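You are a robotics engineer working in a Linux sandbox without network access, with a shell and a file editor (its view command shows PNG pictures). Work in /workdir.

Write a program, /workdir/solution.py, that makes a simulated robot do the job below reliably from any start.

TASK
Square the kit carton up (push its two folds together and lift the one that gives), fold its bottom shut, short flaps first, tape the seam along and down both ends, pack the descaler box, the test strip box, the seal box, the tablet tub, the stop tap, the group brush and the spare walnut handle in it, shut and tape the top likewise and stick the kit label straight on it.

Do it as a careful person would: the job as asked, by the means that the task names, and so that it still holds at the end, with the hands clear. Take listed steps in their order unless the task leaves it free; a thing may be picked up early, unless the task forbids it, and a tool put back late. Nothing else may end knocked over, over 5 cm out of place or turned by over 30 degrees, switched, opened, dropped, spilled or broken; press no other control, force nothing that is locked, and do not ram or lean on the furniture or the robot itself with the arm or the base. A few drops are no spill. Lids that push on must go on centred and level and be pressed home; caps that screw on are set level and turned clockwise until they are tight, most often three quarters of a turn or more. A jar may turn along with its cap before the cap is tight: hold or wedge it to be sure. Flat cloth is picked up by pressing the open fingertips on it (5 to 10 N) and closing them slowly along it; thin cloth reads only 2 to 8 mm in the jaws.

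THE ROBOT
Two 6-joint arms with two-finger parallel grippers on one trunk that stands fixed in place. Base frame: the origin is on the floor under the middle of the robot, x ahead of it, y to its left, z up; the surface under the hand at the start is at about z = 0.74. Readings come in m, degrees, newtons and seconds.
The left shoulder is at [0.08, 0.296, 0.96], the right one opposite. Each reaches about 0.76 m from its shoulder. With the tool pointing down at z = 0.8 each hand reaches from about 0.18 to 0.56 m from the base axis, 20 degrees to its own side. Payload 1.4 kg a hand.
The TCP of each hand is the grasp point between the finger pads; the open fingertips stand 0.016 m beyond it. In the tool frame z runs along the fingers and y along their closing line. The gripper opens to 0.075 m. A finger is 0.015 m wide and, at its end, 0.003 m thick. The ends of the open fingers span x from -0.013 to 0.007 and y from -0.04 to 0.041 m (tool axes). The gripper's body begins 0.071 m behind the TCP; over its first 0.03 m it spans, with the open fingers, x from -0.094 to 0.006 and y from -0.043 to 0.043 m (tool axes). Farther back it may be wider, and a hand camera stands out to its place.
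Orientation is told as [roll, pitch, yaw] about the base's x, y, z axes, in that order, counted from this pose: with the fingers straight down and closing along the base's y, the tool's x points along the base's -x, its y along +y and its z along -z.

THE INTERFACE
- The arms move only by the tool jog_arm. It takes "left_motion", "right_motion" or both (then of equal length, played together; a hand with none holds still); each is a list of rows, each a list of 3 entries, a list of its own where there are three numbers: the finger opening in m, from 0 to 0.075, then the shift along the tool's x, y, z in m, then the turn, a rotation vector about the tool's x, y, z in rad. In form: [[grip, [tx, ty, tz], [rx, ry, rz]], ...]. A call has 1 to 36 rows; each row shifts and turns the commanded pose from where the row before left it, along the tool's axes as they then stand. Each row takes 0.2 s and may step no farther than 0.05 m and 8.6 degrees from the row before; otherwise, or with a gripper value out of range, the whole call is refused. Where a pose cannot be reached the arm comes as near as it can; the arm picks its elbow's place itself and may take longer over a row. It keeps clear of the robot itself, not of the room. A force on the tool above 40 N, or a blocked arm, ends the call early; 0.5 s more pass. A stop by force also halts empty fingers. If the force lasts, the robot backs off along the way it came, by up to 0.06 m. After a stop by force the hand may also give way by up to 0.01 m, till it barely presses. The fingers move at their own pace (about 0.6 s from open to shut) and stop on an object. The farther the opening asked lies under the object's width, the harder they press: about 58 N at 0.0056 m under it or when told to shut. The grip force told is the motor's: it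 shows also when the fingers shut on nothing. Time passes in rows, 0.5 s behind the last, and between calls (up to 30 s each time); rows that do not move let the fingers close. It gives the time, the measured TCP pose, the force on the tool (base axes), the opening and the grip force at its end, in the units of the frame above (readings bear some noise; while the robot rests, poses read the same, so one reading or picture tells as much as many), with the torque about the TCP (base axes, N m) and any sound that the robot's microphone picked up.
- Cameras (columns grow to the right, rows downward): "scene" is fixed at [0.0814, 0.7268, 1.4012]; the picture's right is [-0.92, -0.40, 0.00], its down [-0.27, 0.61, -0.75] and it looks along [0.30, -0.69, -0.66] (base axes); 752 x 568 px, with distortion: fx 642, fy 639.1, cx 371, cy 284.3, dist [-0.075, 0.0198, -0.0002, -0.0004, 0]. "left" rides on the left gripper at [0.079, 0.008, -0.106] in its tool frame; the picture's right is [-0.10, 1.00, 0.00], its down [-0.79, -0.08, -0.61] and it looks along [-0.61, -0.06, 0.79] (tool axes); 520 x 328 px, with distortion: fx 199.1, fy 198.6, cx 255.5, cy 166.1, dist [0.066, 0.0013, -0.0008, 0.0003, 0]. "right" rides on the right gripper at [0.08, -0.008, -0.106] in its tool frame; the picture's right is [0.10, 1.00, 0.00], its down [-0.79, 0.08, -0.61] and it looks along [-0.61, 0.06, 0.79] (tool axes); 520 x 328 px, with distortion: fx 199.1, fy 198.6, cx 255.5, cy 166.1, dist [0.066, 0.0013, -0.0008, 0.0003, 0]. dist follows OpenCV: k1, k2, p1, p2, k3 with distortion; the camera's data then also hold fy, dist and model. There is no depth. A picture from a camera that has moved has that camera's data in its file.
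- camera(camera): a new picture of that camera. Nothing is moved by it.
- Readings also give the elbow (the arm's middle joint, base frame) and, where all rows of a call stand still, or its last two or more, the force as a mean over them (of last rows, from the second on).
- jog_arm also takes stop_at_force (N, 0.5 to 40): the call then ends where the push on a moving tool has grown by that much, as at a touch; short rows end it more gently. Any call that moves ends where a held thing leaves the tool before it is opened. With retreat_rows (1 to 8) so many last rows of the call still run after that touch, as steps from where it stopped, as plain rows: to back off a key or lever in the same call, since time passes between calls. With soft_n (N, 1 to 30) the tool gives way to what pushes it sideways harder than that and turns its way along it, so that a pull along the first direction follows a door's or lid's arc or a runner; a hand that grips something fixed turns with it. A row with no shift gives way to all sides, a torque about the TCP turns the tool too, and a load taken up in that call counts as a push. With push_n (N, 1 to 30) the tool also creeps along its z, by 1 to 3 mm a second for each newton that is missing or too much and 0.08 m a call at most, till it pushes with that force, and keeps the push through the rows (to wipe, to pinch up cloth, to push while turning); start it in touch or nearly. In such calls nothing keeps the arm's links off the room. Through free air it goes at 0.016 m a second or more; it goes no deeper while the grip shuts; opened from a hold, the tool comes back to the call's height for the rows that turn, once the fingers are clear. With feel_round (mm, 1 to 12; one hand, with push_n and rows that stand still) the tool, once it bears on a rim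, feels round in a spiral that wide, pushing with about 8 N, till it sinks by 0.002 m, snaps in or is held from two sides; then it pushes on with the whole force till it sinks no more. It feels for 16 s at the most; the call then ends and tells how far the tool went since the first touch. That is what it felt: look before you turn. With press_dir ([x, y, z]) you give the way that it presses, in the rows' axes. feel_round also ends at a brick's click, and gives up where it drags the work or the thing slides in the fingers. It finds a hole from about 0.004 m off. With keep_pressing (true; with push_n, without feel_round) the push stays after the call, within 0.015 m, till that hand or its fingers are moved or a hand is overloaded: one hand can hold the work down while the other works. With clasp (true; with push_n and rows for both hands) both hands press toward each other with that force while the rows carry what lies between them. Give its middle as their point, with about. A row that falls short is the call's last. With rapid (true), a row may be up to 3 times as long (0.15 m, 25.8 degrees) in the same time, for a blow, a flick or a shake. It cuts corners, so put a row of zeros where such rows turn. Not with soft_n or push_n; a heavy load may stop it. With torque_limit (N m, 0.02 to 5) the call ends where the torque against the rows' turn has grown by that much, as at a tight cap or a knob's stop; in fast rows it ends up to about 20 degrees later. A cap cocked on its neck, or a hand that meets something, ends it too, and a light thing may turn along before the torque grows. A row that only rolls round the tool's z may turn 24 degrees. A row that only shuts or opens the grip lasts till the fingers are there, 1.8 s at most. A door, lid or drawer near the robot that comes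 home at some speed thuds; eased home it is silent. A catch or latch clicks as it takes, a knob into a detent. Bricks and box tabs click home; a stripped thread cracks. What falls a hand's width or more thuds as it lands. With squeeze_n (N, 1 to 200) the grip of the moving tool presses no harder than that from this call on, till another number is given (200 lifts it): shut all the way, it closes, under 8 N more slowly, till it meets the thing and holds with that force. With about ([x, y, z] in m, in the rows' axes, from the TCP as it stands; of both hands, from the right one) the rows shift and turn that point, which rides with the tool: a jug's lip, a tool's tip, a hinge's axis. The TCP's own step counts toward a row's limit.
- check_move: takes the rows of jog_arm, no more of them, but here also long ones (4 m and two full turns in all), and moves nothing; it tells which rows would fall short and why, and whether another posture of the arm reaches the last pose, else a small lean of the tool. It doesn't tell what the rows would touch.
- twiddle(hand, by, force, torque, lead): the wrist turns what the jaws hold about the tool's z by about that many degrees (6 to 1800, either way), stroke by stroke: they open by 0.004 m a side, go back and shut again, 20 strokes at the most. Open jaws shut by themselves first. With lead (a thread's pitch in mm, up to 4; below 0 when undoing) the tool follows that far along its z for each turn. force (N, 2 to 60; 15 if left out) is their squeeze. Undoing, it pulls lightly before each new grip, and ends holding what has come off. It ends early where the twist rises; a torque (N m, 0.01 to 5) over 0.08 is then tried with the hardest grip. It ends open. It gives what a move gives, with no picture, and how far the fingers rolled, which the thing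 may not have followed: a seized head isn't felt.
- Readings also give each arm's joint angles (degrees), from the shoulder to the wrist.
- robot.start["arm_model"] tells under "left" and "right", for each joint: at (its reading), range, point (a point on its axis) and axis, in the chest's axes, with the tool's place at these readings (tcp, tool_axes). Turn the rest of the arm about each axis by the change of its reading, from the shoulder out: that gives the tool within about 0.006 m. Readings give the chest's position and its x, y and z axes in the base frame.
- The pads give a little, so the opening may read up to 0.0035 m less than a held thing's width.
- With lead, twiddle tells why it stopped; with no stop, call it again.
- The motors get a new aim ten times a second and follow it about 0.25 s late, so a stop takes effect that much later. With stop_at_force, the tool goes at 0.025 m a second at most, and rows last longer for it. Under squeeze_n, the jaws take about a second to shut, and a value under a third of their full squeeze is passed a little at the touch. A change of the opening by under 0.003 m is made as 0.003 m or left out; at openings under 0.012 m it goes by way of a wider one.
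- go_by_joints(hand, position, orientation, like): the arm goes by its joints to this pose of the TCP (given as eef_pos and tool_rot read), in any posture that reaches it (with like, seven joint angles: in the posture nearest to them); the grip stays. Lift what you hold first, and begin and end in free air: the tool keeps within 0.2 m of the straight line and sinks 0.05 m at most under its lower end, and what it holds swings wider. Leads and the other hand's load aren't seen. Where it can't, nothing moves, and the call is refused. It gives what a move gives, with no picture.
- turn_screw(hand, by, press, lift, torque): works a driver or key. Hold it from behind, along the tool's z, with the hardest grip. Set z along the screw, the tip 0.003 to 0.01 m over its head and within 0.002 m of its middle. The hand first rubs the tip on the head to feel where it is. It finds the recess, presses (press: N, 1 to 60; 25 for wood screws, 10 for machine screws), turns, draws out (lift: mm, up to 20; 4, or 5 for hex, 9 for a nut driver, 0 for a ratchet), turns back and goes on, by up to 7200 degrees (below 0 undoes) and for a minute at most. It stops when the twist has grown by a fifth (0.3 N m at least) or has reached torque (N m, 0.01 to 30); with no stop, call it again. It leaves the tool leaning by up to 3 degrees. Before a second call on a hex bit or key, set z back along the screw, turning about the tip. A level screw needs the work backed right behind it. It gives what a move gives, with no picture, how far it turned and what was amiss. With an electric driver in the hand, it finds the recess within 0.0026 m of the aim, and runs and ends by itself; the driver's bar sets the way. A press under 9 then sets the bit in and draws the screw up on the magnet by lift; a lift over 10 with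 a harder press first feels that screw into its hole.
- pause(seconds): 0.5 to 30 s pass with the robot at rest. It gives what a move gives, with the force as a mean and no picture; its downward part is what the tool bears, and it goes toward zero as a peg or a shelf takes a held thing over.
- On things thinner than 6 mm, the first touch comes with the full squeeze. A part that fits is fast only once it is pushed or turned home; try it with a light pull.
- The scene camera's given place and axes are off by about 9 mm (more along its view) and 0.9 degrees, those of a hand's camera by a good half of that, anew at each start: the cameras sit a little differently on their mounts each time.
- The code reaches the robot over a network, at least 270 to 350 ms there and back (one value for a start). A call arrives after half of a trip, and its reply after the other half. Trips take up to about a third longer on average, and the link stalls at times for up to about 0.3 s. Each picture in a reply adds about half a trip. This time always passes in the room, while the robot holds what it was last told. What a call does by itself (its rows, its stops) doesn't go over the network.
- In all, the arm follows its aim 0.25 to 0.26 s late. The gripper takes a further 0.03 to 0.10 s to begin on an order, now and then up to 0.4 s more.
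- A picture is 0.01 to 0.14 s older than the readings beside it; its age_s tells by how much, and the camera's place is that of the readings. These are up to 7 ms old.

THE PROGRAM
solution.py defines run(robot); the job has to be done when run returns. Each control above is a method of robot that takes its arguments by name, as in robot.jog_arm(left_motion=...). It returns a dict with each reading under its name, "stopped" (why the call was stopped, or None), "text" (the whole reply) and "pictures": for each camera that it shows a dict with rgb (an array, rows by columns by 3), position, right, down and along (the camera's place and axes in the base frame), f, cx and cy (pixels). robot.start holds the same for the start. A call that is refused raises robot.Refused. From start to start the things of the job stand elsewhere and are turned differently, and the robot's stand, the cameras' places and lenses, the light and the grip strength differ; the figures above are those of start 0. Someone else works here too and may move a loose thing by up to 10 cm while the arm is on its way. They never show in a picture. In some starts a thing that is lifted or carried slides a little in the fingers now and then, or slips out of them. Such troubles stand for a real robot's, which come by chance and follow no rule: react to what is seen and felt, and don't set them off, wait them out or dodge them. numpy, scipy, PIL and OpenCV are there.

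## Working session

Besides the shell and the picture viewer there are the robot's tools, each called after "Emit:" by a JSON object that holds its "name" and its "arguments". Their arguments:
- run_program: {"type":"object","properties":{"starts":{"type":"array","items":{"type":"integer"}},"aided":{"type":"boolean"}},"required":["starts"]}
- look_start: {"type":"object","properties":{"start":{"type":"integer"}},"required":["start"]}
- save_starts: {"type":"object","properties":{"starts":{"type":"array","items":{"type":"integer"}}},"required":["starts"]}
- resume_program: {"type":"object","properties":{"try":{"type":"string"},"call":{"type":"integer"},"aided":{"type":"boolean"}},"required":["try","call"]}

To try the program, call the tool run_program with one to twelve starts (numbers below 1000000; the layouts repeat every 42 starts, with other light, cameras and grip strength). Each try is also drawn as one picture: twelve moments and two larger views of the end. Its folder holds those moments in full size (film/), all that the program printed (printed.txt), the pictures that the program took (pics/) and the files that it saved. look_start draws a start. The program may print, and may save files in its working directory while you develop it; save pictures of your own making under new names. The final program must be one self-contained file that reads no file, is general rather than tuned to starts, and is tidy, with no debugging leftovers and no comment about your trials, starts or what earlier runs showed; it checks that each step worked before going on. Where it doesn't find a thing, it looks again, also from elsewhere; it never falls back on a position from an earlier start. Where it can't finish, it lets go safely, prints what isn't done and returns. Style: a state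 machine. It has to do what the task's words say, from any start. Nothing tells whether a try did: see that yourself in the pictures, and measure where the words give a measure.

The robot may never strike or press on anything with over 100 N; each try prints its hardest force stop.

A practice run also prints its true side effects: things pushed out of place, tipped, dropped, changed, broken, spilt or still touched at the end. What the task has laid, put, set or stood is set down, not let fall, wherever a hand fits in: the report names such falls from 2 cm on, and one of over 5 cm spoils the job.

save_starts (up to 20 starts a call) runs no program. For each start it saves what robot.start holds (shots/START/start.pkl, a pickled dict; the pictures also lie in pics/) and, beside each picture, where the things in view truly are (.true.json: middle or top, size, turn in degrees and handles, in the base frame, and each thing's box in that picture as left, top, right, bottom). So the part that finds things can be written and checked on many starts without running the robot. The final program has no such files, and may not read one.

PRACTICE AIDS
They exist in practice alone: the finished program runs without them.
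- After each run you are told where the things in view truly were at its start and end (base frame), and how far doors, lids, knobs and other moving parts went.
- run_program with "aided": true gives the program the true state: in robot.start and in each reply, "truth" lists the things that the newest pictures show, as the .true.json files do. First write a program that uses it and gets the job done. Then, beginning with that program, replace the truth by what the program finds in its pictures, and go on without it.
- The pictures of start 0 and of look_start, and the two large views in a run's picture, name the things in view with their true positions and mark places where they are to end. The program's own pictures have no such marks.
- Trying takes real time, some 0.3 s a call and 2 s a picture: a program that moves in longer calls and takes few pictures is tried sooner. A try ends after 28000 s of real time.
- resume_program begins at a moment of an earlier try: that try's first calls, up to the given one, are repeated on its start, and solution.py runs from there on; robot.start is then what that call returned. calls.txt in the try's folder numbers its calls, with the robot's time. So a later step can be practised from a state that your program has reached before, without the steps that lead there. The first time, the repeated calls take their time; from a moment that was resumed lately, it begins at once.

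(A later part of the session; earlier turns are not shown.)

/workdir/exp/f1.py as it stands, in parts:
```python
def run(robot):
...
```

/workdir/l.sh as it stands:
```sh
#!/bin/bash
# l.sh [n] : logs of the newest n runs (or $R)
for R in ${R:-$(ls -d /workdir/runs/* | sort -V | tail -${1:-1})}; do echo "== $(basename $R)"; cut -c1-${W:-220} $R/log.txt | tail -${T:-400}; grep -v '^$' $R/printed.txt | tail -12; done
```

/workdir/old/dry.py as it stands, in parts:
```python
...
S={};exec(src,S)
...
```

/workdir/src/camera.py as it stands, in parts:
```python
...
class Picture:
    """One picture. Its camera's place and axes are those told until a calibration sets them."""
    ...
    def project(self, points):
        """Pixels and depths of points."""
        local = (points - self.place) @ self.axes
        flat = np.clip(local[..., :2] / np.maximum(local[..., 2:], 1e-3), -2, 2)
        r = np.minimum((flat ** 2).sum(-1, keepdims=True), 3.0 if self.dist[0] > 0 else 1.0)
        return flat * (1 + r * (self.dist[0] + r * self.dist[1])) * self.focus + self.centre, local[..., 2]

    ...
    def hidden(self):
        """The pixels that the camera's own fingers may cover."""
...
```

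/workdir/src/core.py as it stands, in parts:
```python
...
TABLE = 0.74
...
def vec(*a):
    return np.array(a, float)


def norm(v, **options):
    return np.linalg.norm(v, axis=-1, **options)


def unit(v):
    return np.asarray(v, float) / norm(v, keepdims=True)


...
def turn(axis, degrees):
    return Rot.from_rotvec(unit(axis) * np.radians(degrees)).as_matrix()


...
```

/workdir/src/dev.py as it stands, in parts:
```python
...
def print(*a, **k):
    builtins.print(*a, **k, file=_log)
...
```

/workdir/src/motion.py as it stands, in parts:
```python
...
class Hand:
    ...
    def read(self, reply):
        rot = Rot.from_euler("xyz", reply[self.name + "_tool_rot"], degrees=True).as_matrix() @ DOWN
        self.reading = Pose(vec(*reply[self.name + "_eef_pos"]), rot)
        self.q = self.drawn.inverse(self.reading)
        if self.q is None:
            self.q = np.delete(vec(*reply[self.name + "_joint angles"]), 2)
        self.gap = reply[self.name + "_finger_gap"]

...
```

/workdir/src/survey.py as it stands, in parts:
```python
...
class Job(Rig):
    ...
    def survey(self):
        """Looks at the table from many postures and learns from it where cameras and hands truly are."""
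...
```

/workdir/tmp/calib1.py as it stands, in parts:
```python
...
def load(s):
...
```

Emit:
{"name": "run_program", "arguments": {"starts": [1,2,6,8,14,16], "aided": true}}

```text
start 1: the program ran to its end; ended at 184 s after 115 calls; force stops 0; side effects: none; picture: runs/069_start1/film.png
truly, at the start (base frame, m): kit carton middle [0.437, 0.005, 0.742], turned -101.0 degrees; descaler box middle [0.672, 0.218, 0.757], turned 56.0 degrees; kit carton inside top [0.393, 0.014, 0.828], turned -101.0 degrees; test strip box middle [0.429, 0.417, 0.751], turned -29.0 degrees; seal box middle [0.416, 0.24, 0.753], turned 95.0 degrees; tablet tub middle [0.505, 0.302, 0.759], turned -94.0 degrees; stop tap middle [0.309, 0.422, 0.758], turned 80.0 degrees; group brush middle [0.533, 0.194, 0.755], turned -160.0 degrees; spare walnut handle middle [0.643, -0.068, 0.754], turned -158.0 degrees; kit label middle [0.681, -0.22, 0.815], turned -67.0 degrees; kit carton back bottom flap middle [0.312, -0.143, 0.752], turned to 0.0 degrees (shut 90.0, open 0.0); kit carton back wall middle [0.404, -0.161, 0.752], turned to 178.0 degrees (shut 90.0, open 0.0); kit carton front bottom flap middle [0.345, 0.023, 0.742], turned to 0.0 degrees (shut 90.0, open 0.0); kit carton left bottom flap middle [0.355, 0.057, 0.749], turned to 0.0 degrees (shut 90.0, open 0.0); kit carton left wall middle [0.444, 0.04, 0.749], turned to 2.0 degrees (shut 90.0, open 0.0); kit carton back top flap middle [0.496, -0.18, 0.752], turned to 0.0 degrees (shut 90.0, open 0.0)
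truly, at the end (base frame, m): kit carton middle [0.437, 0.005, 0.742], turned -101.0 degrees; descaler box middle [0.672, 0.218, 0.757], turned 56.0 degrees; kit carton inside top [0.393, 0.014, 0.828], turned -101.0 degrees; test strip box middle [0.429, 0.417, 0.751], turned -29.0 degrees; seal box middle [0.416, 0.24, 0.753], turned 95.0 degrees; tablet tub middle [0.505, 0.302, 0.759], turned -94.0 degrees; stop tap middle [0.309, 0.422, 0.758], turned 80.0 degrees; group brush middle [0.533, 0.194, 0.755], turned -160.0 degrees; spare walnut handle middle [0.643, -0.068, 0.754], turned -158.0 degrees; kit label middle [0.681, -0.22, 0.815], turned -67.0 degrees; blue tape gun middle [0.442, -0.388, 0.769], turned 11.0 degrees; kit carton right bottom flap middle [0.309, -0.178, 0.745], turned to -0.0 degrees (shut 90.0, open 0.0); kit carton right wall middle [0.397, -0.196, 0.745], turned to 2.0 degrees (shut 90.0, open 0.0); kit carton back bottom flap middle [0.312, -0.143, 0.752], turned to 0.0 degrees (shut 90.0, open 0.0); kit carton back wall middle [0.404, -0.161, 0.752], turned to 178.0 degrees (shut 90.0, open 0.0); kit carton right top flap middle [0.485, -0.213, 0.745], turned to -0.0 degrees (shut 90.0, open 0.0)
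truly, parts that move: kit carton back bottom flap turns from 90 (shut) to 0 (open) degrees: 0 at the start, 0 to 0 on the way, 0 at the end; kit carton back wall turns from 90 (shut) to 0 (open) degrees: 178 at the start, 178 to 178 on the way, 178 at the end; kit carton front bottom flap turns from 90 (shut) to 0 (open) degrees: 0 at the start, 0 to 0 on the way, 0 at the end; kit carton left bottom flap turns from 90 (shut) to 0 (open) degrees: 0 at the start, 0 to 0 on the way, 0 at the end; kit carton left wall turns from 90 (shut) to 0 (open) degrees: 2 at the start, 2 to 2 on the way, 2 at the end; kit carton back top flap turns from 90 (shut) to 0 (open) degrees: 0 at the start, 0 to 0 on the way, 0 at the end; kit carton left top flap turns from 90 (shut) to 0 (open) degrees: 0 at the start, 0 to 0 on the way, 0 at the end; kit carton front top flap turns from 90 (shut) to 0 (open) degrees: 0 at the start, 0 to 0 on the way, 0 at the end

start 2: the program ran to its end; ended at 167 s after 109 calls; force stops 0; side effects: none; picture: runs/069_start2/film.png
truly, at the start (base frame, m): kit carton middle [0.34, -0.031, 0.742], turned -90.0 degrees; descaler box middle [0.311, 0.195, 0.757], turned 155.0 degrees; kit carton inside top [0.295, -0.031, 0.828], turned -90.0 degrees; test strip box middle [0.421, 0.201, 0.751], turned 107.0 degrees; seal box middle [0.432, 0.316, 0.753], turned 41.0 degrees; tablet tub middle [0.289, 0.373, 0.759], turned 86.0 degrees; stop tap middle [0.501, 0.217, 0.758], turned -58.0 degrees; group brush middle [0.625, 0.282, 0.755], turned 149.0 degrees; spare walnut handle middle [0.651, 0.053, 0.754], turned 77.0 degrees; kit label middle [0.664, -0.272, 0.815], turned -71.0 degrees; kit carton back wall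 middle [0.341, -0.201, 0.752], turned to 178.0 degrees (shut 90.0, open 0.0); kit carton back bottom flap middle [0.247, -0.202, 0.752], turned to 0.0 degrees (shut 90.0, open 0.0); kit carton left wall middle [0.34, 0.004, 0.749], turned to 2.0 degrees (shut 90.0, open 0.0); kit carton front bottom flap middle [0.246, -0.032, 0.742], turned to 0.0 degrees (shut 90.0, open 0.0); kit carton back top flap middle [0.435, -0.2, 0.752], turned to 0.0 degrees (shut 90.0, open 0.0); kit carton left bottom flap middle [0.25, 0.003, 0.749], turned to 0.0 degrees (shut 90.0, open 0.0)
truly, at the end (base frame, m): descaler box middle [0.311, 0.195, 0.757], turned 155.0 degrees; kit carton inside top [0.295, -0.031, 0.828], turned -90.0 degrees; test strip box middle [0.421, 0.201, 0.751], turned 107.0 degrees; seal box middle [0.432, 0.316, 0.753], turned 41.0 degrees; tablet tub middle [0.341, 0.374, 0.76], turned 87.0 degrees; stop tap middle [0.501, 0.217, 0.758], turned -58.0 degrees; group brush middle [0.625, 0.282, 0.755], turned 149.0 degrees; spare walnut handle middle [0.651, 0.053, 0.754], turned 77.0 degrees; kit label middle [0.664, -0.272, 0.815], turned -71.0 degrees; kit carton right bottom flap middle [0.252, -0.237, 0.745], turned to -0.0 degrees (shut 90.0, open 0.0); kit carton right wall middle [0.342, -0.236, 0.745], turned to 2.0 degrees (shut 90.0, open 0.0); kit carton back bottom flap middle [0.247, -0.202, 0.752], turned to 0.0 degrees (shut 90.0, open 0.0); kit carton back wall middle [0.341, -0.201, 0.752], turned to 178.0 degrees (shut 90.0, open 0.0); blue tape gun middle [0.506, -0.455, 0.769], turned -9.0 degrees; kit carton back top flap middle [0.435, -0.2, 0.752], turned to 0.0 degrees (shut 90.0, open 0.0)
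truly, parts that move: kit carton back wall turns from 90 (shut) to 0 (open) degrees: 178 at the start, 178 to 178 on the way, 178 at the end; kit carton back bottom flap turns from 90 (shut) to 0 (open) degrees: 0 at the start, 0 to 0 on the way, 0 at the end; kit carton left wall turns from 90 (shut) to 0 (open) degrees: 2 at the start, 2 to 2 on the way, 2 at the end; kit carton front bottom flap turns from 90 (shut) to 0 (open) degrees: 0 at the start, 0 to 0 on the way, 0 at the end; kit carton back top flap turns from 90 (shut) to 0 (open) degrees: 0 at the start, 0 to 0 on the way, 0 at the end; kit carton left bottom flap turns from 90 (shut) to 0 (open) degrees: 0 at the start, 0 to 0 on the way, 0 at the end; kit carton left top flap turns from 90 (shut) to 0 (open) degrees: 0 at the start, 0 to 0 on the way, 0 at the end; kit carton front top flap turns from 90 (shut) to 0 (open) degrees: 0 at the start, 0 to 0 on the way, 0 at the end

start 6: the program ran to its end; ended at 193 s after 118 calls; force stops 0; side effects: none; picture: runs/069_start6/film.png
truly, at the start (base frame, m): kit carton middle [0.465, 0.025, 0.742], turned -90.0 degrees; descaler box middle [0.628, 0.293, 0.757], turned -19.0 degrees; kit carton inside top [0.42, 0.025, 0.828], turned -90.0 degrees; test strip box middle [0.329, 0.345, 0.751], turned -60.0 degrees; seal box middle [0.475, 0.264, 0.753], turned 76.0 degrees; tablet tub middle [0.507, 0.365, 0.759], turned 149.0 degrees; stop tap middle [0.431, 0.173, 0.758], turned -6.0 degrees; group brush middle [0.683, 0.19, 0.755], turned 168.0 degrees; spare walnut handle middle [0.71, -0.046, 0.754], turned -17.0 degrees; kit label middle [0.695, -0.2, 0.815], turned -90.0 degrees; blue tape gun middle [0.493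, -0.396, 0.769], turned 2.0 degrees; kit carton right bottom flap middle [0.375, -0.18, 0.745], turned to -0.0 degrees (shut 90.0, open 0.0); kit carton back bottom flap middle [0.371, -0.145, 0.752], turned to 0.0 degrees (shut 90.0, open 0.0); kit carton right wall middle [0.465, -0.18, 0.745], turned to 2.0 degrees (shut 90.0, open 0.0); kit carton back wall middle [0.465, -0.145, 0.752], turned to 178.0 degrees (shut 90.0, open 0.0)
truly, at the end (base frame, m): kit carton middle [0.465, 0.025, 0.742], turned -90.0 degrees; descaler box middle [0.628, 0.293, 0.757], turned -19.0 degrees; kit carton inside top [0.42, 0.025, 0.828], turned -90.0 degrees; seal box middle [0.475, 0.264, 0.753], turned 76.0 degrees; tablet tub middle [0.507, 0.365, 0.759], turned 149.0 degrees; stop tap middle [0.431, 0.173, 0.758], turned -6.0 degrees; group brush middle [0.683, 0.19, 0.755], turned 168.0 degrees; spare walnut handle middle [0.71, -0.046, 0.754], turned -17.0 degrees; kit label middle [0.695, -0.2, 0.815], turned -90.0 degrees; blue tape gun middle [0.493, -0.396, 0.769], turned 2.0 degrees; kit carton right bottom flap middle [0.375, -0.18, 0.745], turned to -0.0 degrees (shut 90.0, open 0.0); kit carton back bottom flap middle [0.371, -0.145, 0.752], turned to 0.0 degrees (shut 90.0, open 0.0); kit carton right wall middle [0.465, -0.18, 0.745], turned to 2.0 degrees (shut 90.0, open 0.0); kit carton back wall middle [0.465, -0.145, 0.752], turned to 178.0 degrees (shut 90.0, open 0.0); kit carton left bottom flap middle [0.375, 0.06, 0.749], turned to 0.0 degrees (shut 90.0, open 0.0)
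truly, parts that move: kit carton right bottom flap turns from 90 (shut) to 0 (open) degrees: -0 at the start, -0 to -0 on the way, -0 at the end; kit carton back bottom flap turns from 90 (shut) to 0 (open) degrees: 0 at the start, 0 to 0 on the way, 0 at the end; kit carton right wall turns from 90 (shut) to 0 (open) degrees: 2 at the start, 2 to 2 on the way, 2 at the end; kit carton back wall turns from 90 (shut) to 0 (open) degrees: 178 at the start, 178 to 178 on the way, 178 at the end; kit carton left bottom flap turns from 90 (shut) to 0 (open) degrees: 0 at the start, 0 to 0 on the way, 0 at the end; kit carton front bottom flap turns from 90 (shut) to 0 (open) degrees: 0 at the start, 0 to 0 on the way, 0 at the end; kit carton left wall turns from 90 (shut) to 0 (open) degrees: 2 at the start, 2 to 2 on the way, 2 at the end; kit carton left top flap turns from 90 (shut) to 0 (open) degrees: 0 at the start, 0 to 0 on the way, 0 at the end

start 8: the program ran to its end; ended at 180 s after 112 calls; force stops 0; side effects: none; picture: runs/069_start8/film.png
truly, at the start (base frame, m): kit carton middle [0.315, -0.025, 0.742], turned -90.0 degrees; descaler box middle [0.42, 0.331, 0.757], turned 96.0 degrees; kit carton inside top [0.27, -0.025, 0.828], turned -90.0 degrees; test strip box middle [0.301, 0.371, 0.751], turned -146.0 degrees; seal box middle [0.517, 0.226, 0.753], turned 14.0 degrees; tablet tub middle [0.382, 0.206, 0.759], turned 27.0 degrees; stop tap middle [0.282, 0.157, 0.758], turned -71.0 degrees; group brush middle [0.527, 0.124, 0.755], turned 45.0 degrees; spare walnut handle middle [0.519, -0.081, 0.754], turned 25.0 degrees; kit label middle [0.545, -0.25, 0.815], turned -90.0 degrees; kit carton front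 bottom flap middle [0.221, -0.025, 0.742], turned to 0.0 degrees (shut 90.0, open 0.0); kit carton left bottom flap middle [0.225, 0.01, 0.749], turned to 0.0 degrees (shut 90.0, open 0.0); kit carton left wall middle [0.315, 0.01, 0.749], turned to 2.0 degrees (shut 90.0, open 0.0); kit carton back bottom flap middle [0.221, -0.195, 0.752], turned to 0.0 degrees (shut 90.0, open 0.0); kit carton back wall middle [0.315, -0.195, 0.752], turned to 178.0 degrees (shut 90.0, open 0.0); kit carton left top flap middle [0.405, 0.01, 0.749], turned to 0.0 degrees (shut 90.0, open 0.0)
truly, at the end (base frame, m): kit carton middle [0.315, -0.025, 0.742], turned -90.0 degrees; descaler box middle [0.42, 0.331, 0.757], turned 96.0 degrees; kit carton inside top [0.27, -0.025, 0.828], turned -90.0 degrees; test strip box middle [0.301, 0.371, 0.751], turned -146.0 degrees; seal box middle [0.517, 0.226, 0.753], turned 14.0 degrees; tablet tub middle [0.382, 0.206, 0.759], turned 27.0 degrees; stop tap middle [0.282, 0.157, 0.758], turned -71.0 degrees; group brush middle [0.527, 0.124, 0.755], turned 45.0 degrees; spare walnut handle middle [0.519, -0.081, 0.754], turned 25.0 degrees; kit label middle [0.545, -0.25, 0.815], turned -90.0 degrees; blue tape gun middle [0.343, -0.446, 0.769], turned 2.0 degrees; kit carton right wall middle [0.315, -0.23, 0.745], turned to 2.0 degrees (shut 90.0, open 0.0); kit carton right bottom flap middle [0.225, -0.23, 0.745], turned to -0.0 degrees (shut 90.0, open 0.0); kit carton back wall middle [0.315, -0.195, 0.752], turned to 178.0 degrees (shut 90.0, open 0.0); kit carton back bottom flap middle [0.221, -0.195, 0.752], turned to 0.0 degrees (shut 90.0, open 0.0); kit carton right top flap middle [0.405, -0.23, 0.745], turned to -0.0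 degrees (shut 90.0, open 0.0)
truly, parts that move: kit carton front bottom flap turns from 90 (shut) to 0 (open) degrees: 0 at the start, 0 to 0 on the way, 0 at the end; kit carton left bottom flap turns from 90 (shut) to 0 (open) degrees: 0 at the start, 0 to 0 on the way, 0 at the end; kit carton left wall turns from 90 (shut) to 0 (open) degrees: 2 at the start, 2 to 2 on the way, 2 at the end; kit carton back bottom flap turns from 90 (shut) to 0 (open) degrees: 0 at the start, 0 to 0 on the way, 0 at the end; kit carton back wall turns from 90 (shut) to 0 (open) degrees: 178 at the start, 178 to 178 on the way, 178 at the end; kit carton left top flap turns from 90 (shut) to 0 (open) degrees: 0 at the start, 0 to 0 on the way, 0 at the end; kit carton back top flap turns from 90 (shut) to 0 (open) degrees: 0 at the start, 0 to 0 on the way, 0 at the end; kit carton front top flap turns from 90 (shut) to 0 (open) degrees: 0 at the start, 0 to 0 on the way, 0 at the end

start 14: the program ran to its end; ended at 186 s after 115 calls; force stops 0; side effects: none; picture: runs/069_start14/film.png
truly, at the start (base frame, m): kit carton middle [0.415, -0.025, 0.742], turned -90.0 degrees; descaler box middle [0.626, 0.173, 0.757], turned 66.0 degrees; kit carton inside top [0.37, -0.025, 0.828], turned -90.0 degrees; test strip box middle [0.344, 0.323, 0.751], turned -66.0 degrees; seal box middle [0.538, 0.19, 0.753], turned -97.0 degrees; tablet tub middle [0.43, 0.33, 0.759], turned 130.0 degrees; stop tap middle [0.59, 0.268, 0.758], turned 49.0 degrees; group brush middle [0.644, 0.07, 0.755], turned -170.0 degrees; spare walnut handle middle [0.637, -0.099, 0.754], turned 162.0 degrees; kit label middle [0.645, -0.25, 0.815], turned -90.0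 degrees; kit carton back bottom flap middle [0.321, -0.195, 0.752], turned to 0.0 degrees (shut 90.0, open 0.0); kit carton front bottom flap middle [0.321, -0.025, 0.742], turned to 0.0 degrees (shut 90.0, open 0.0); kit carton left bottom flap middle [0.325, 0.01, 0.749], turned to 0.0 degrees (shut 90.0, open 0.0); kit carton right bottom flap middle [0.325, -0.23, 0.745], turned to -0.0 degrees (shut 90.0, open 0.0); kit carton back wall middle [0.415, -0.195, 0.752], turned to 178.0 degrees (shut 90.0, open 0.0); kit carton left wall middle [0.415, 0.01, 0.749], turned to 2.0 degrees (shut 90.0, open 0.0)
truly, at the end (base frame, m): descaler box middle [0.626, 0.173, 0.757], turned 66.0 degrees; kit carton inside top [0.37, -0.025, 0.828], turned -90.0 degrees; test strip box middle [0.344, 0.323, 0.751], turned -66.0 degrees; seal box middle [0.538, 0.19, 0.753], turned -97.0 degrees; tablet tub middle [0.43, 0.33, 0.759], turned 130.0 degrees; stop tap middle [0.59, 0.268, 0.758], turned 49.0 degrees; group brush middle [0.644, 0.07, 0.755], turned -170.0 degrees; spare walnut handle middle [0.637, -0.099, 0.754], turned 162.0 degrees; kit label middle [0.645, -0.25, 0.815], turned -90.0 degrees; blue tape gun middle [0.443, -0.446, 0.769], turned 2.0 degrees; kit carton right bottom flap middle [0.325, -0.23, 0.745], turned to -0.0 degrees (shut 90.0, open 0.0); kit carton back bottom flap middle [0.321, -0.195, 0.752], turned to 0.0 degrees (shut 90.0, open 0.0); kit carton right wall middle [0.415, -0.23, 0.745], turned to 2.0 degrees (shut 90.0, open 0.0); kit carton back wall middle [0.415, -0.195, 0.752], turned to 178.0 degrees (shut 90.0, open 0.0); kit carton back top flap middle [0.509, -0.195, 0.752], turned to 0.0 degrees (shut 90.0, open 0.0)
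truly, parts that move: kit carton back bottom flap turns from 90 (shut) to 0 (open) degrees: 0 at the start, 0 to 0 on the way, 0 at the end; kit carton front bottom flap turns from 90 (shut) to 0 (open) degrees: 0 at the start, 0 to 0 on the way, 0 at the end; kit carton left bottom flap turns from 90 (shut) to 0 (open) degrees: 0 at the start, 0 to 0 on the way, 0 at the end; kit carton right bottom flap turns from 90 (shut) to 0 (open) degrees: -0 at the start, -0 to -0 on the way, -0 at the end; kit carton back wall turns from 90 (shut) to 0 (open) degrees: 178 at the start, 178 to 178 on the way, 178 at the end; kit carton left wall turns from 90 (shut) to 0 (open) degrees: 2 at the start, 2 to 2 on the way, 2 at the end; kit carton right wall turns from 90 (shut) to 0 (open) degrees: 2 at the start, 2 to 2 on the way, 2 at the end; kit carton right top flap turns from 90 (shut) to 0 (open) degrees: -0 at the start, -0 to -0 on the way, -0 at the end

start 16: the program ran to its end; ended at 170 s after 112 calls; force stops 0; side effects: none; picture: runs/069_start16/film.png
truly, at the start (base frame, m): kit carton middle [0.32, -0.033, 0.742], turned -81.0 degrees; descaler box middle [0.196, 0.182, 0.757], turned -59.0 degrees; kit carton inside top [0.276, -0.04, 0.828], turned -81.0 degrees; test strip box middle [0.4, 0.315, 0.751], turned -125.0 degrees; seal box middle [0.437, 0.196, 0.753], turned 153.0 degrees; tablet tub middle [0.522, 0.134, 0.759], turned -180.0 degrees; stop tap middle [0.305, 0.17, 0.758], turned 11.0 degrees; group brush middle [0.286, 0.337, 0.755], turned 151.0 degrees; spare walnut handle middle [0.532, -0.053, 0.754], turned -130.0 degrees; kit label middle [0.531, -0.234, 0.815], turned -91.0 degrees; kit carton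 left bottom flap middle [0.226, -0.013, 0.749], turned to 0.0 degrees (shut 90.0, open 0.0); kit carton front bottom flap middle [0.228, -0.048, 0.742], turned to 0.0 degrees (shut 90.0, open 0.0); kit carton left wall middle [0.315, 0.002, 0.749], turned to 2.0 degrees (shut 90.0, open 0.0); kit carton left top flap middle [0.403, 0.016, 0.749], turned to 0.0 degrees (shut 90.0, open 0.0); kit carton back bottom flap middle [0.255, -0.216, 0.752], turned to 0.0 degrees (shut 90.0, open 0.0); kit carton back wall middle [0.348, -0.201, 0.752], turned to 178.0 degrees (shut 90.0, open 0.0)
truly, at the end (base frame, m): kit carton inside top [0.276, -0.04, 0.828], turned -81.0 degrees; test strip box middle [0.4, 0.315, 0.751], turned -125.0 degrees; seal box middle [0.437, 0.196, 0.753], turned 153.0 degrees; tablet tub middle [0.522, 0.134, 0.759], turned -180.0 degrees; group brush middle [0.286, 0.337, 0.755], turned 151.0 degrees; spare walnut handle middle [0.532, -0.053, 0.754], turned -130.0 degrees; kit label middle [0.531, -0.234, 0.815], turned -91.0 degrees; blue tape gun middle [0.321, -0.388, 0.769], turned -3.0 degrees; kit carton right bottom flap middle [0.265, -0.25, 0.745], turned to -0.0 degrees (shut 90.0, open 0.0); kit carton back bottom flap middle [0.255, -0.216, 0.752], turned to 0.0 degrees (shut 90.0, open 0.0); kit carton back wall middle [0.348, -0.201, 0.752], turned to 178.0 degrees (shut 90.0, open 0.0); kit carton back top flap middle [0.44, -0.185, 0.752], turned to 0.0 degrees (shut 90.0, open 0.0); label feeder middle [0.557, -0.234, 0.777], turned -91.0 degrees; kit carton front bottom flap middle [0.228, -0.048, 0.742], turned to 0.0 degrees (shut 90.0, open 0.0)
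truly, parts that move: kit carton left bottom flap turns from 90 (shut) to 0 (open) degrees: 0 at the start, 0 to 0 on the way, 0 at the end; kit carton front bottom flap turns from 90 (shut) to 0 (open) degrees: 0 at the start, 0 to 0 on the way, 0 at the end; kit carton left wall turns from 90 (shut) to 0 (open) degrees: 2 at the start, 2 to 2 on the way, 2 at the end; kit carton left top flap turns from 90 (shut) to 0 (open) degrees: 0 at the start, 0 to 0 on the way, 0 at the end; kit carton back bottom flap turns from 90 (shut) to 0 (open) degrees: 0 at the start, 0 to 0 on the way, 0 at the end; kit carton back wall turns from 90 (shut) to 0 (open) degrees: 178 at the start, 178 to 178 on the way, 178 at the end; kit carton right bottom flap turns from 90 (shut) to 0 (open) degrees: -0 at the start, -0 to -0 on the way, -0 at the end; kit carton right top flap turns from 90 (shut) to 0 (open) degrees: -0 at the start, -0 to -0 on the way, -0 at the end
```

```bash
cd /workdir; W=260 ./l.sh 6
```

```text
== 069_start1
[ 1.42  0.26  2.22 -0.13  0.98  0.04 -3.08 -0.08 -0.75  0.41 -0.06  0.08  0.04 -0.05  0.07 -2.03 -0.45  0.45  0.94 -0.07 -0.04  3.47 -0.31  1.92 -0.17  0.22 -0.05  0.46  0.1   0.24  2.32  2.68 -2.47
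 -0.81  0.22  0.11]
101 149s surveyed  C[0.437, 0.005, 0.742] y-101 t0 th=2 
left 0.36 0.42 0  [-1.9  1.4 -0.2] read [-1.7 -0.9 -0.2]
left 0.5 0.4 20  [-4.1 -0.3 -0.3] read [-3.5 -1.3 -1.8]
left 0.3 0.25 0  [-0.9  0.9  0.4] read [-0.3  2.4 -0.6]
right 0.3 0.1 10  [-3.3  0.  -1.1] read [-11.4   9.5   4.1]
== 069_start2
[-0.2   0.76 -2.   -0.49 -0.27 -0.27  1.95  1.39 -0.52  0.2   0.21  0.17  0.32  0.09  0.02  1.93  1.61 -4.32 -0.38  0.03  0.5   4.01  4.36  2.92 -0.45  0.26  0.    0.07 -0.01  0.32  3.22  0.17  0.73
  0.45 -0.13 -0.47]
101 149s surveyed  th=2 
left 0.36 0.42 0  [-1.6  0.4 -0.3] read [ 3.9  5.2 -0.4]
left 0.5 0.4 20  [-5.3 -1.9 -0.7] read [-0.   1.4  4. ]
== 069_start6
[-0.31  0.72  3.   -0.29 -0.04 -0.62  5.45 -2.11  8.22 -0.15  0.33  0.05  0.23  0.27 -0.13 -2.59  1.7  -1.16 -0.05  0.38  0.66 -2.93  0.89  0.61  0.37  0.43  0.38  0.09  0.18 -0.   -6.49  0.43 -3.02
  0.02 -0.43 -0.54]
101 150s surveyed  C[0.465, 0.025, 0.742] y-90 t0 th=2 
left 0.36 0.42 0  [-1.2  0.6  0.4] read [ 3.4 -3.3  0.3]
left 0.3 0.25 0  [-1.3  0.9  1.6] read [-0.6  1.5  0.2]
left 0.3 -0.1 10  [-1.8  1.1  2.8] read [ 0.9 10.1  3.3]
right 0.3 -0.25 0  [-1.9  1.9  0.1] read [-1.2 -2.1  2.3]
right 0.3 0.1 10  [-2.6  2.1  3.2] read [  7.7 -20.4   3.9]
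== 069_start8
[-0.47  0.22 -2.73  0.05 -0.21 -0.23 -2.9  -0.87 -9.51 -0.02  0.33  0.28  0.15  0.16 -0.03  0.15  0.84  3.91 -0.19 -0.44  0.32  1.84  1.44 -0.15 -0.03  0.48  0.22  0.03 -0.01  0.23  1.08 -0.6  -4.18
  0.16  0.35 -0.35]
101 154s surveyed  C[0.315, -0.025, 0.742] y-90 t0 th=2 
left 0.5 0.4 20  [-2.7 -2.  -0.4] read [ 0.4 -0.6  1.3]
left 0.3 0.25 0  [-1.6 -0.6  0.7] read [ 0.9 -1.3 -1.1]
left 0.45 0.18 20  [-3.8  0.   0.3] read [-0.3 -0.7  1.1]
== 069_start14
[ 0.55  0.77 10.23 -0.53  0.11  0.49 -3.64  3.8  -0.37 -0.43  0.04  0.16 -0.13 -0.21  0.31  2.44 -1.35  2.81 -0.51  0.14  1.18  2.74 -1.82 -7.32  0.29  0.28  0.02 -0.23  0.09  0.29  4.83 -1.09 -2.56
  0.41 -0.15 -0.89]
101 157s surveyed  th=2 
left 0.36 0.42 0  [-1.   0.4 -0.2] read [-0.6  5.8 -1.3]
left 0.5 0.4 20  [-4.   0.3  0.3] read [-1.6  3.5  4.7]
left 0.3 0.25 0  [-1.1  0.3  1.1] read [ 3.3 -2.9 -0.9]
left 0.45 0.18 20  [-3.2  2.   0.9] read [ 1.6 -2.9  4.7]
== 069_start16
[ -0.16  -0.21  -2.48  -0.02  -0.17  -0.3    3.98  -2.62 -12.35  -0.29   0.09  -0.29  -0.22  -0.11   0.08  -0.81  -0.8    5.25   0.81  -0.44   0.1    2.42  -0.41   2.32  -0.23   0.03  -0.08   0.03
  -0.24   0.43  -1.47   0.51  -0.92  -0.78   0.45  -0.18]
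101 147s surveyed  th=2 
left 0.36 0.42 0  [-0.1 -0.5 -0.7] read [-0.8 -0.5 -1. ]
left 0.5 0.4 20  [-3.2  0.1 -0.3] read [-2.6  0.1 -0.2]
left 0.3 0.25 0  [-1.4 -0.5  0.2] read [ 0.6  0.6 -1. ]
```

```bash
cd /workdir
cat > lib.py <<'E'
import pickle,sys,time,json,glob,os
for _f in open('/workdir/src/ORDER').read().split(): exec(open(f'/workdir/src/{_f}').read())
np.set_printoptions(suppress=True,linewidth=200,precision=3)
def load_pics(f):
    out=[]
    for d in pickle.load(open(f,'rb')):
        p=Picture.__new__(Picture);p.__dict__.update(d);out.append(p)
    return out
def recs(run):
    f=open(run+'/rec.pkl','rb');o=[]
    while 1:
        try:o.append(pickle.load(f))
        except EOFError:return o
def truths(run,upto=10**9):
    T={}
    for r in recs(run):
        if r['n']<=upto: T.update({t['name']:t for t in r.get('truth',[])})
    return T
def save(name,im): cv2.imwrite(f'/workdir/tmp/{name}.png',np.ascontiguousarray(im[...,::-1]).astype(np.uint8))
E
cat > tmp/ortho.py <<'E'
exec(open('lib.py').read())
ims=[]
for s in (1,6,16):
    P=load_pics(f'runs/069_start{s}/survey.pkl');xs=np.arange(1.05,0.05,-0.0025);ys=np.arange(0.65,-0.65,-0.0025)
    W=np.stack(np.broadcast_arrays(xs[:,None],ys[None],TABLE+0.0),-1);S=[]
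    for p in P:
        u,z=p.project(W);u=u.astype(np.float32);im=cv2.remap(p.rgb,u[...,0],u[...,1],1).astype(np.float32)
        ok=(cv2.remap(np.uint8(~p.hidden()),u[...,0],u[...,1],0)>0)&(z>0.05)&(unit(p.place-W)[...,2]>0.5);im[~ok]=np.nan;S.append(im)
    ims.append(np.nan_to_num(np.nanmedian(S,0)))
    if s==16:
        T=truths(f'runs/069_start{s}')
        for n,t in T.items():
            if 'carton' not in n: print({k:v for k,v in t.items() if k not in('box','tilt')})
        save('b',np.vstack([np.hstack([cv2.resize(p.rgb,(390,246)) for p in P[i:i+4]]) for i in (1,5,17)]))
save('a',np.hstack(ims))
E
python3 tmp/ortho.py 2>&1 | grep -v Warn
```

```text
  ims.append(np.nan_to_num(np.nanmedian(S,0)))
{'name': 'descaler box', 'centre': [0.196, 0.182, 0.757], 'size': [0.095, 0.048, 0.034], 'yaw': -59.0, 'foot_top_z': [0.74, 0.774]}
{'name': 'test strip box', 'centre': [0.4, 0.315, 0.751], 'size': [0.075, 0.034, 0.022], 'yaw': -125.0, 'foot_top_z': [0.74, 0.762]}
{'name': 'seal box', 'centre': [0.437, 0.196, 0.753], 'size': [0.06, 0.05, 0.026], 'yaw': 153.0, 'foot_top_z': [0.74, 0.766]}
{'name': 'tablet tub', 'centre': [0.522, 0.134, 0.759], 'size': [0.052, 0.052, 0.039], 'yaw': -180.0, 'foot_top_z': [0.74, 0.779]}
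{'name': 'stop tap', 'centre': [0.305, 0.17, 0.758], 'size': [0.052, 0.024, 0.036], 'yaw': 11.0, 'foot_top_z': [0.74, 0.776]}
{'name': 'group brush', 'centre': [0.286, 0.337, 0.755], 'size': [0.127, 0.022, 0.03], 'yaw': 151.0, 'foot_top_z': [0.74, 0.77]}
{'name': 'spare walnut handle', 'centre': [0.532, -0.053, 0.754], 'size': [0.115, 0.032, 0.028], 'yaw': -130.0, 'foot_top_z': [0.74, 0.768]}
{'name': 'kit label', 'centre': [0.531, -0.234, 0.815], 'size': [0.076, 0.114, 0.0], 'yaw': -91.0, 'foot_top_z': [0.814, 0.816]}
{'name': 'blue tape gun', 'centre': [0.321, -0.388, 0.769], 'size': [0.307, 0.125, 0.058], 'yaw': -3.0, 'foot_top_z': [0.74, 0.798], 'handles': [[0.227, -0.401, 0.769]]}
{'name': 'label feeder', 'centre': [0.557, -0.234, 0.777], 'size': [0.12, 0.118, 0.075], 'yaw': -91.0, 'foot_top_z': [0.74, 0.815]}
{'name': 'leaflet', 'centre': [0.743, 0.067, 0.873], 'size': [0.42, 0.193, 0.265], 'yaw': -84.0, 'foot_top_z': [0.74, 1.005]}
```

View /workdir/tmp/a.png

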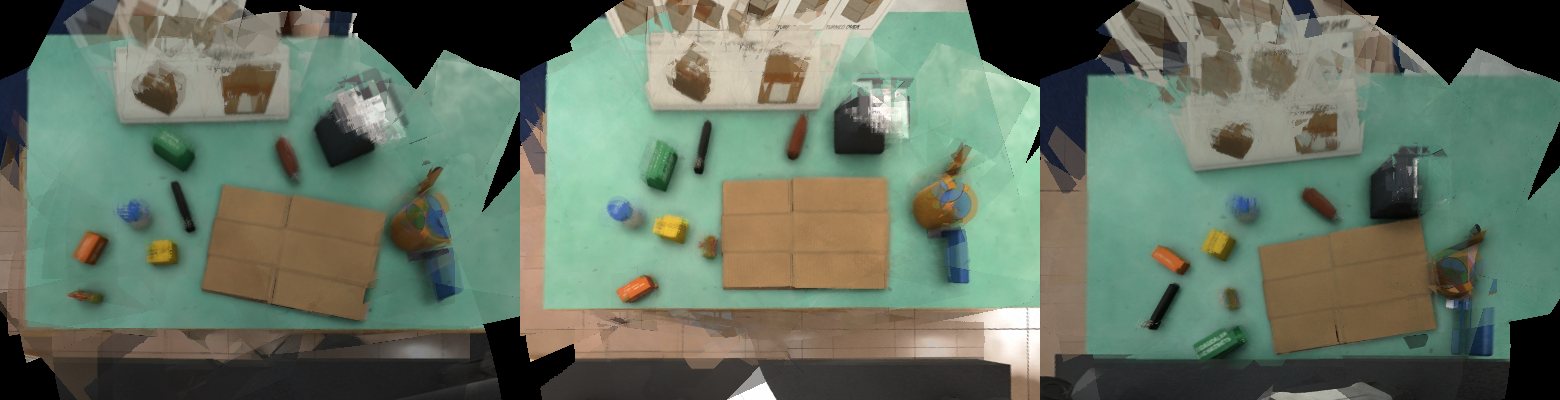

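View /workdir/tmp/b.png

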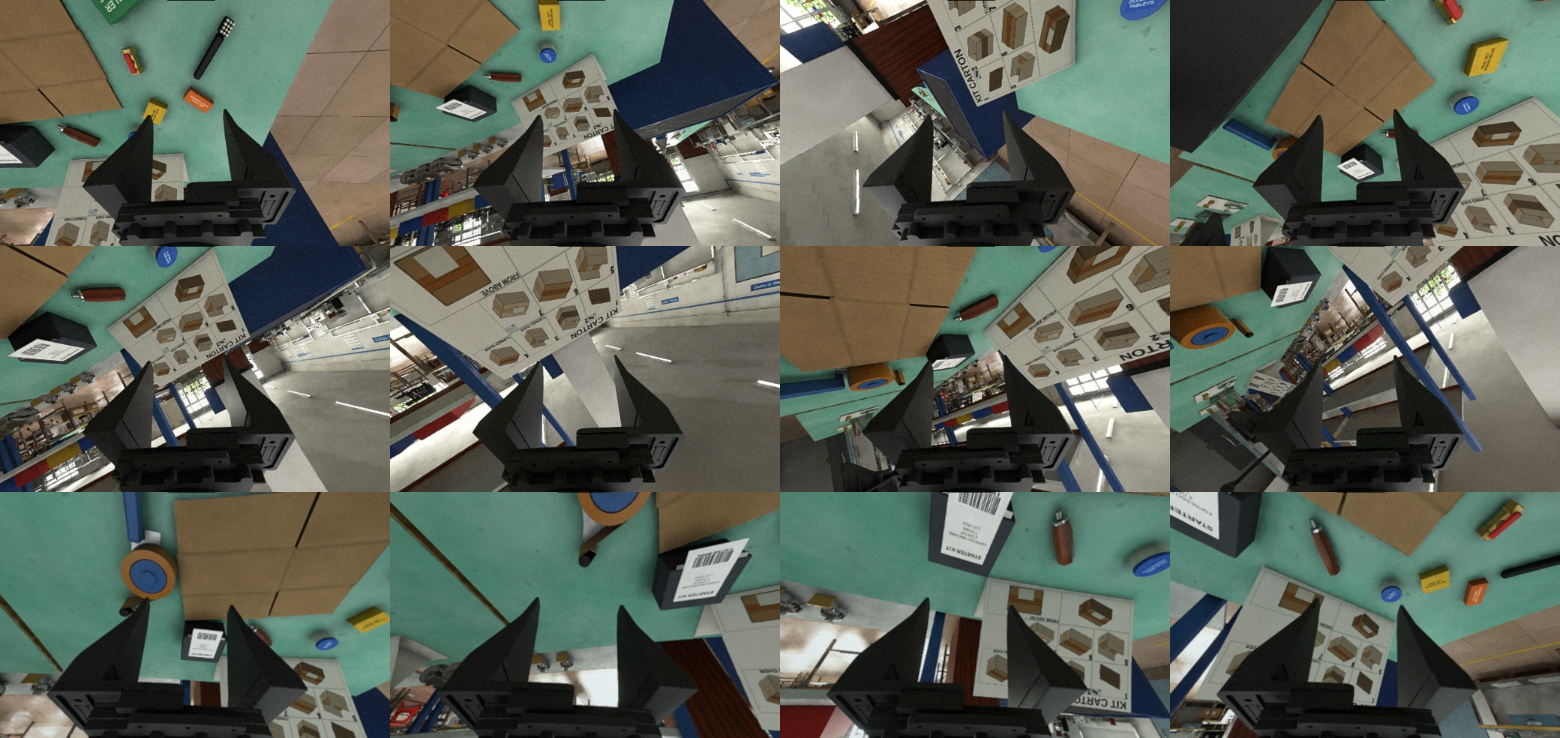

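```bash
cd /workdir; cat > tmp/close.py <<'E'
exec(open('lib.py').read())
rows=[];PS={s:(load_pics(f'runs/069_start{s}/survey.pkl'),truths(f'runs/069_start{s}',101)) for s in (1,6,8,14,16)}
for name,half in (('stop tap',0.04),('group brush',0.075),('spare walnut handle',0.07),('tablet tub',0.045),('kit label',0.12),('blue tape gun',0.17)):
    c=[]
    for s,(P,T) in PS.items():
        t=T[name];C=vec(*t['centre']);A=turn(Z,t['yaw'])
        for p in P:
            u,z=p.project(C)
            if z<0.1 or not(25<u[0]<p.rgb.shape[1]-25 and 20<u[1]<(125 if p.name!='scene' else 540)): continue
            d=unit(C-p.place);r=unit(np.cross(d,Z)) if d[2]>-0.9 else A[:,0];dn=np.cross(d,r);g=np.linspace(-half,half,190)
            W=C+g[None,:,None]*r+g[:,None,None]*dn;q=p.project(W)[0].astype(np.float32)
            im=cv2.remap(p.rgb,q[...,0],q[...,1],cv2.INTER_CUBIC)
            S=np.array([[a,b,e] for a in(-.5,.5) for b in(-.5,.5) for e in(-.5,.5)]);V=C+(S*t['size'])@A.T
            V=np.vstack([V,C+A[:,0]*t['size'][0]*0.6]);V=p.place+(V-p.place)*(norm(C-p.place)/((V-p.place)@d))[:,None]-C;v=np.c_[V@r,V@dn]/half*95+95
            for k,x in enumerate(v): cv2.circle(im,tuple(x.astype(int)),2 if k==8 else 1,(255,255,0) if k==8 else (255,0,255),-1)
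            c.append((z/p.focus[0]*(1+np.random.rand()*.3),-d[2],im))
    c.sort(key=lambda x:x[0]);c=sorted(c[:16],key=lambda x:x[1])[::2];rows.append(np.hstack([x[2] for x in c]+[np.zeros((190,190,3),np.uint8)]*(8-len(c))))
save('a',np.vstack(rows))
E
python3 tmp/close.py
```

```text
(no output)
```

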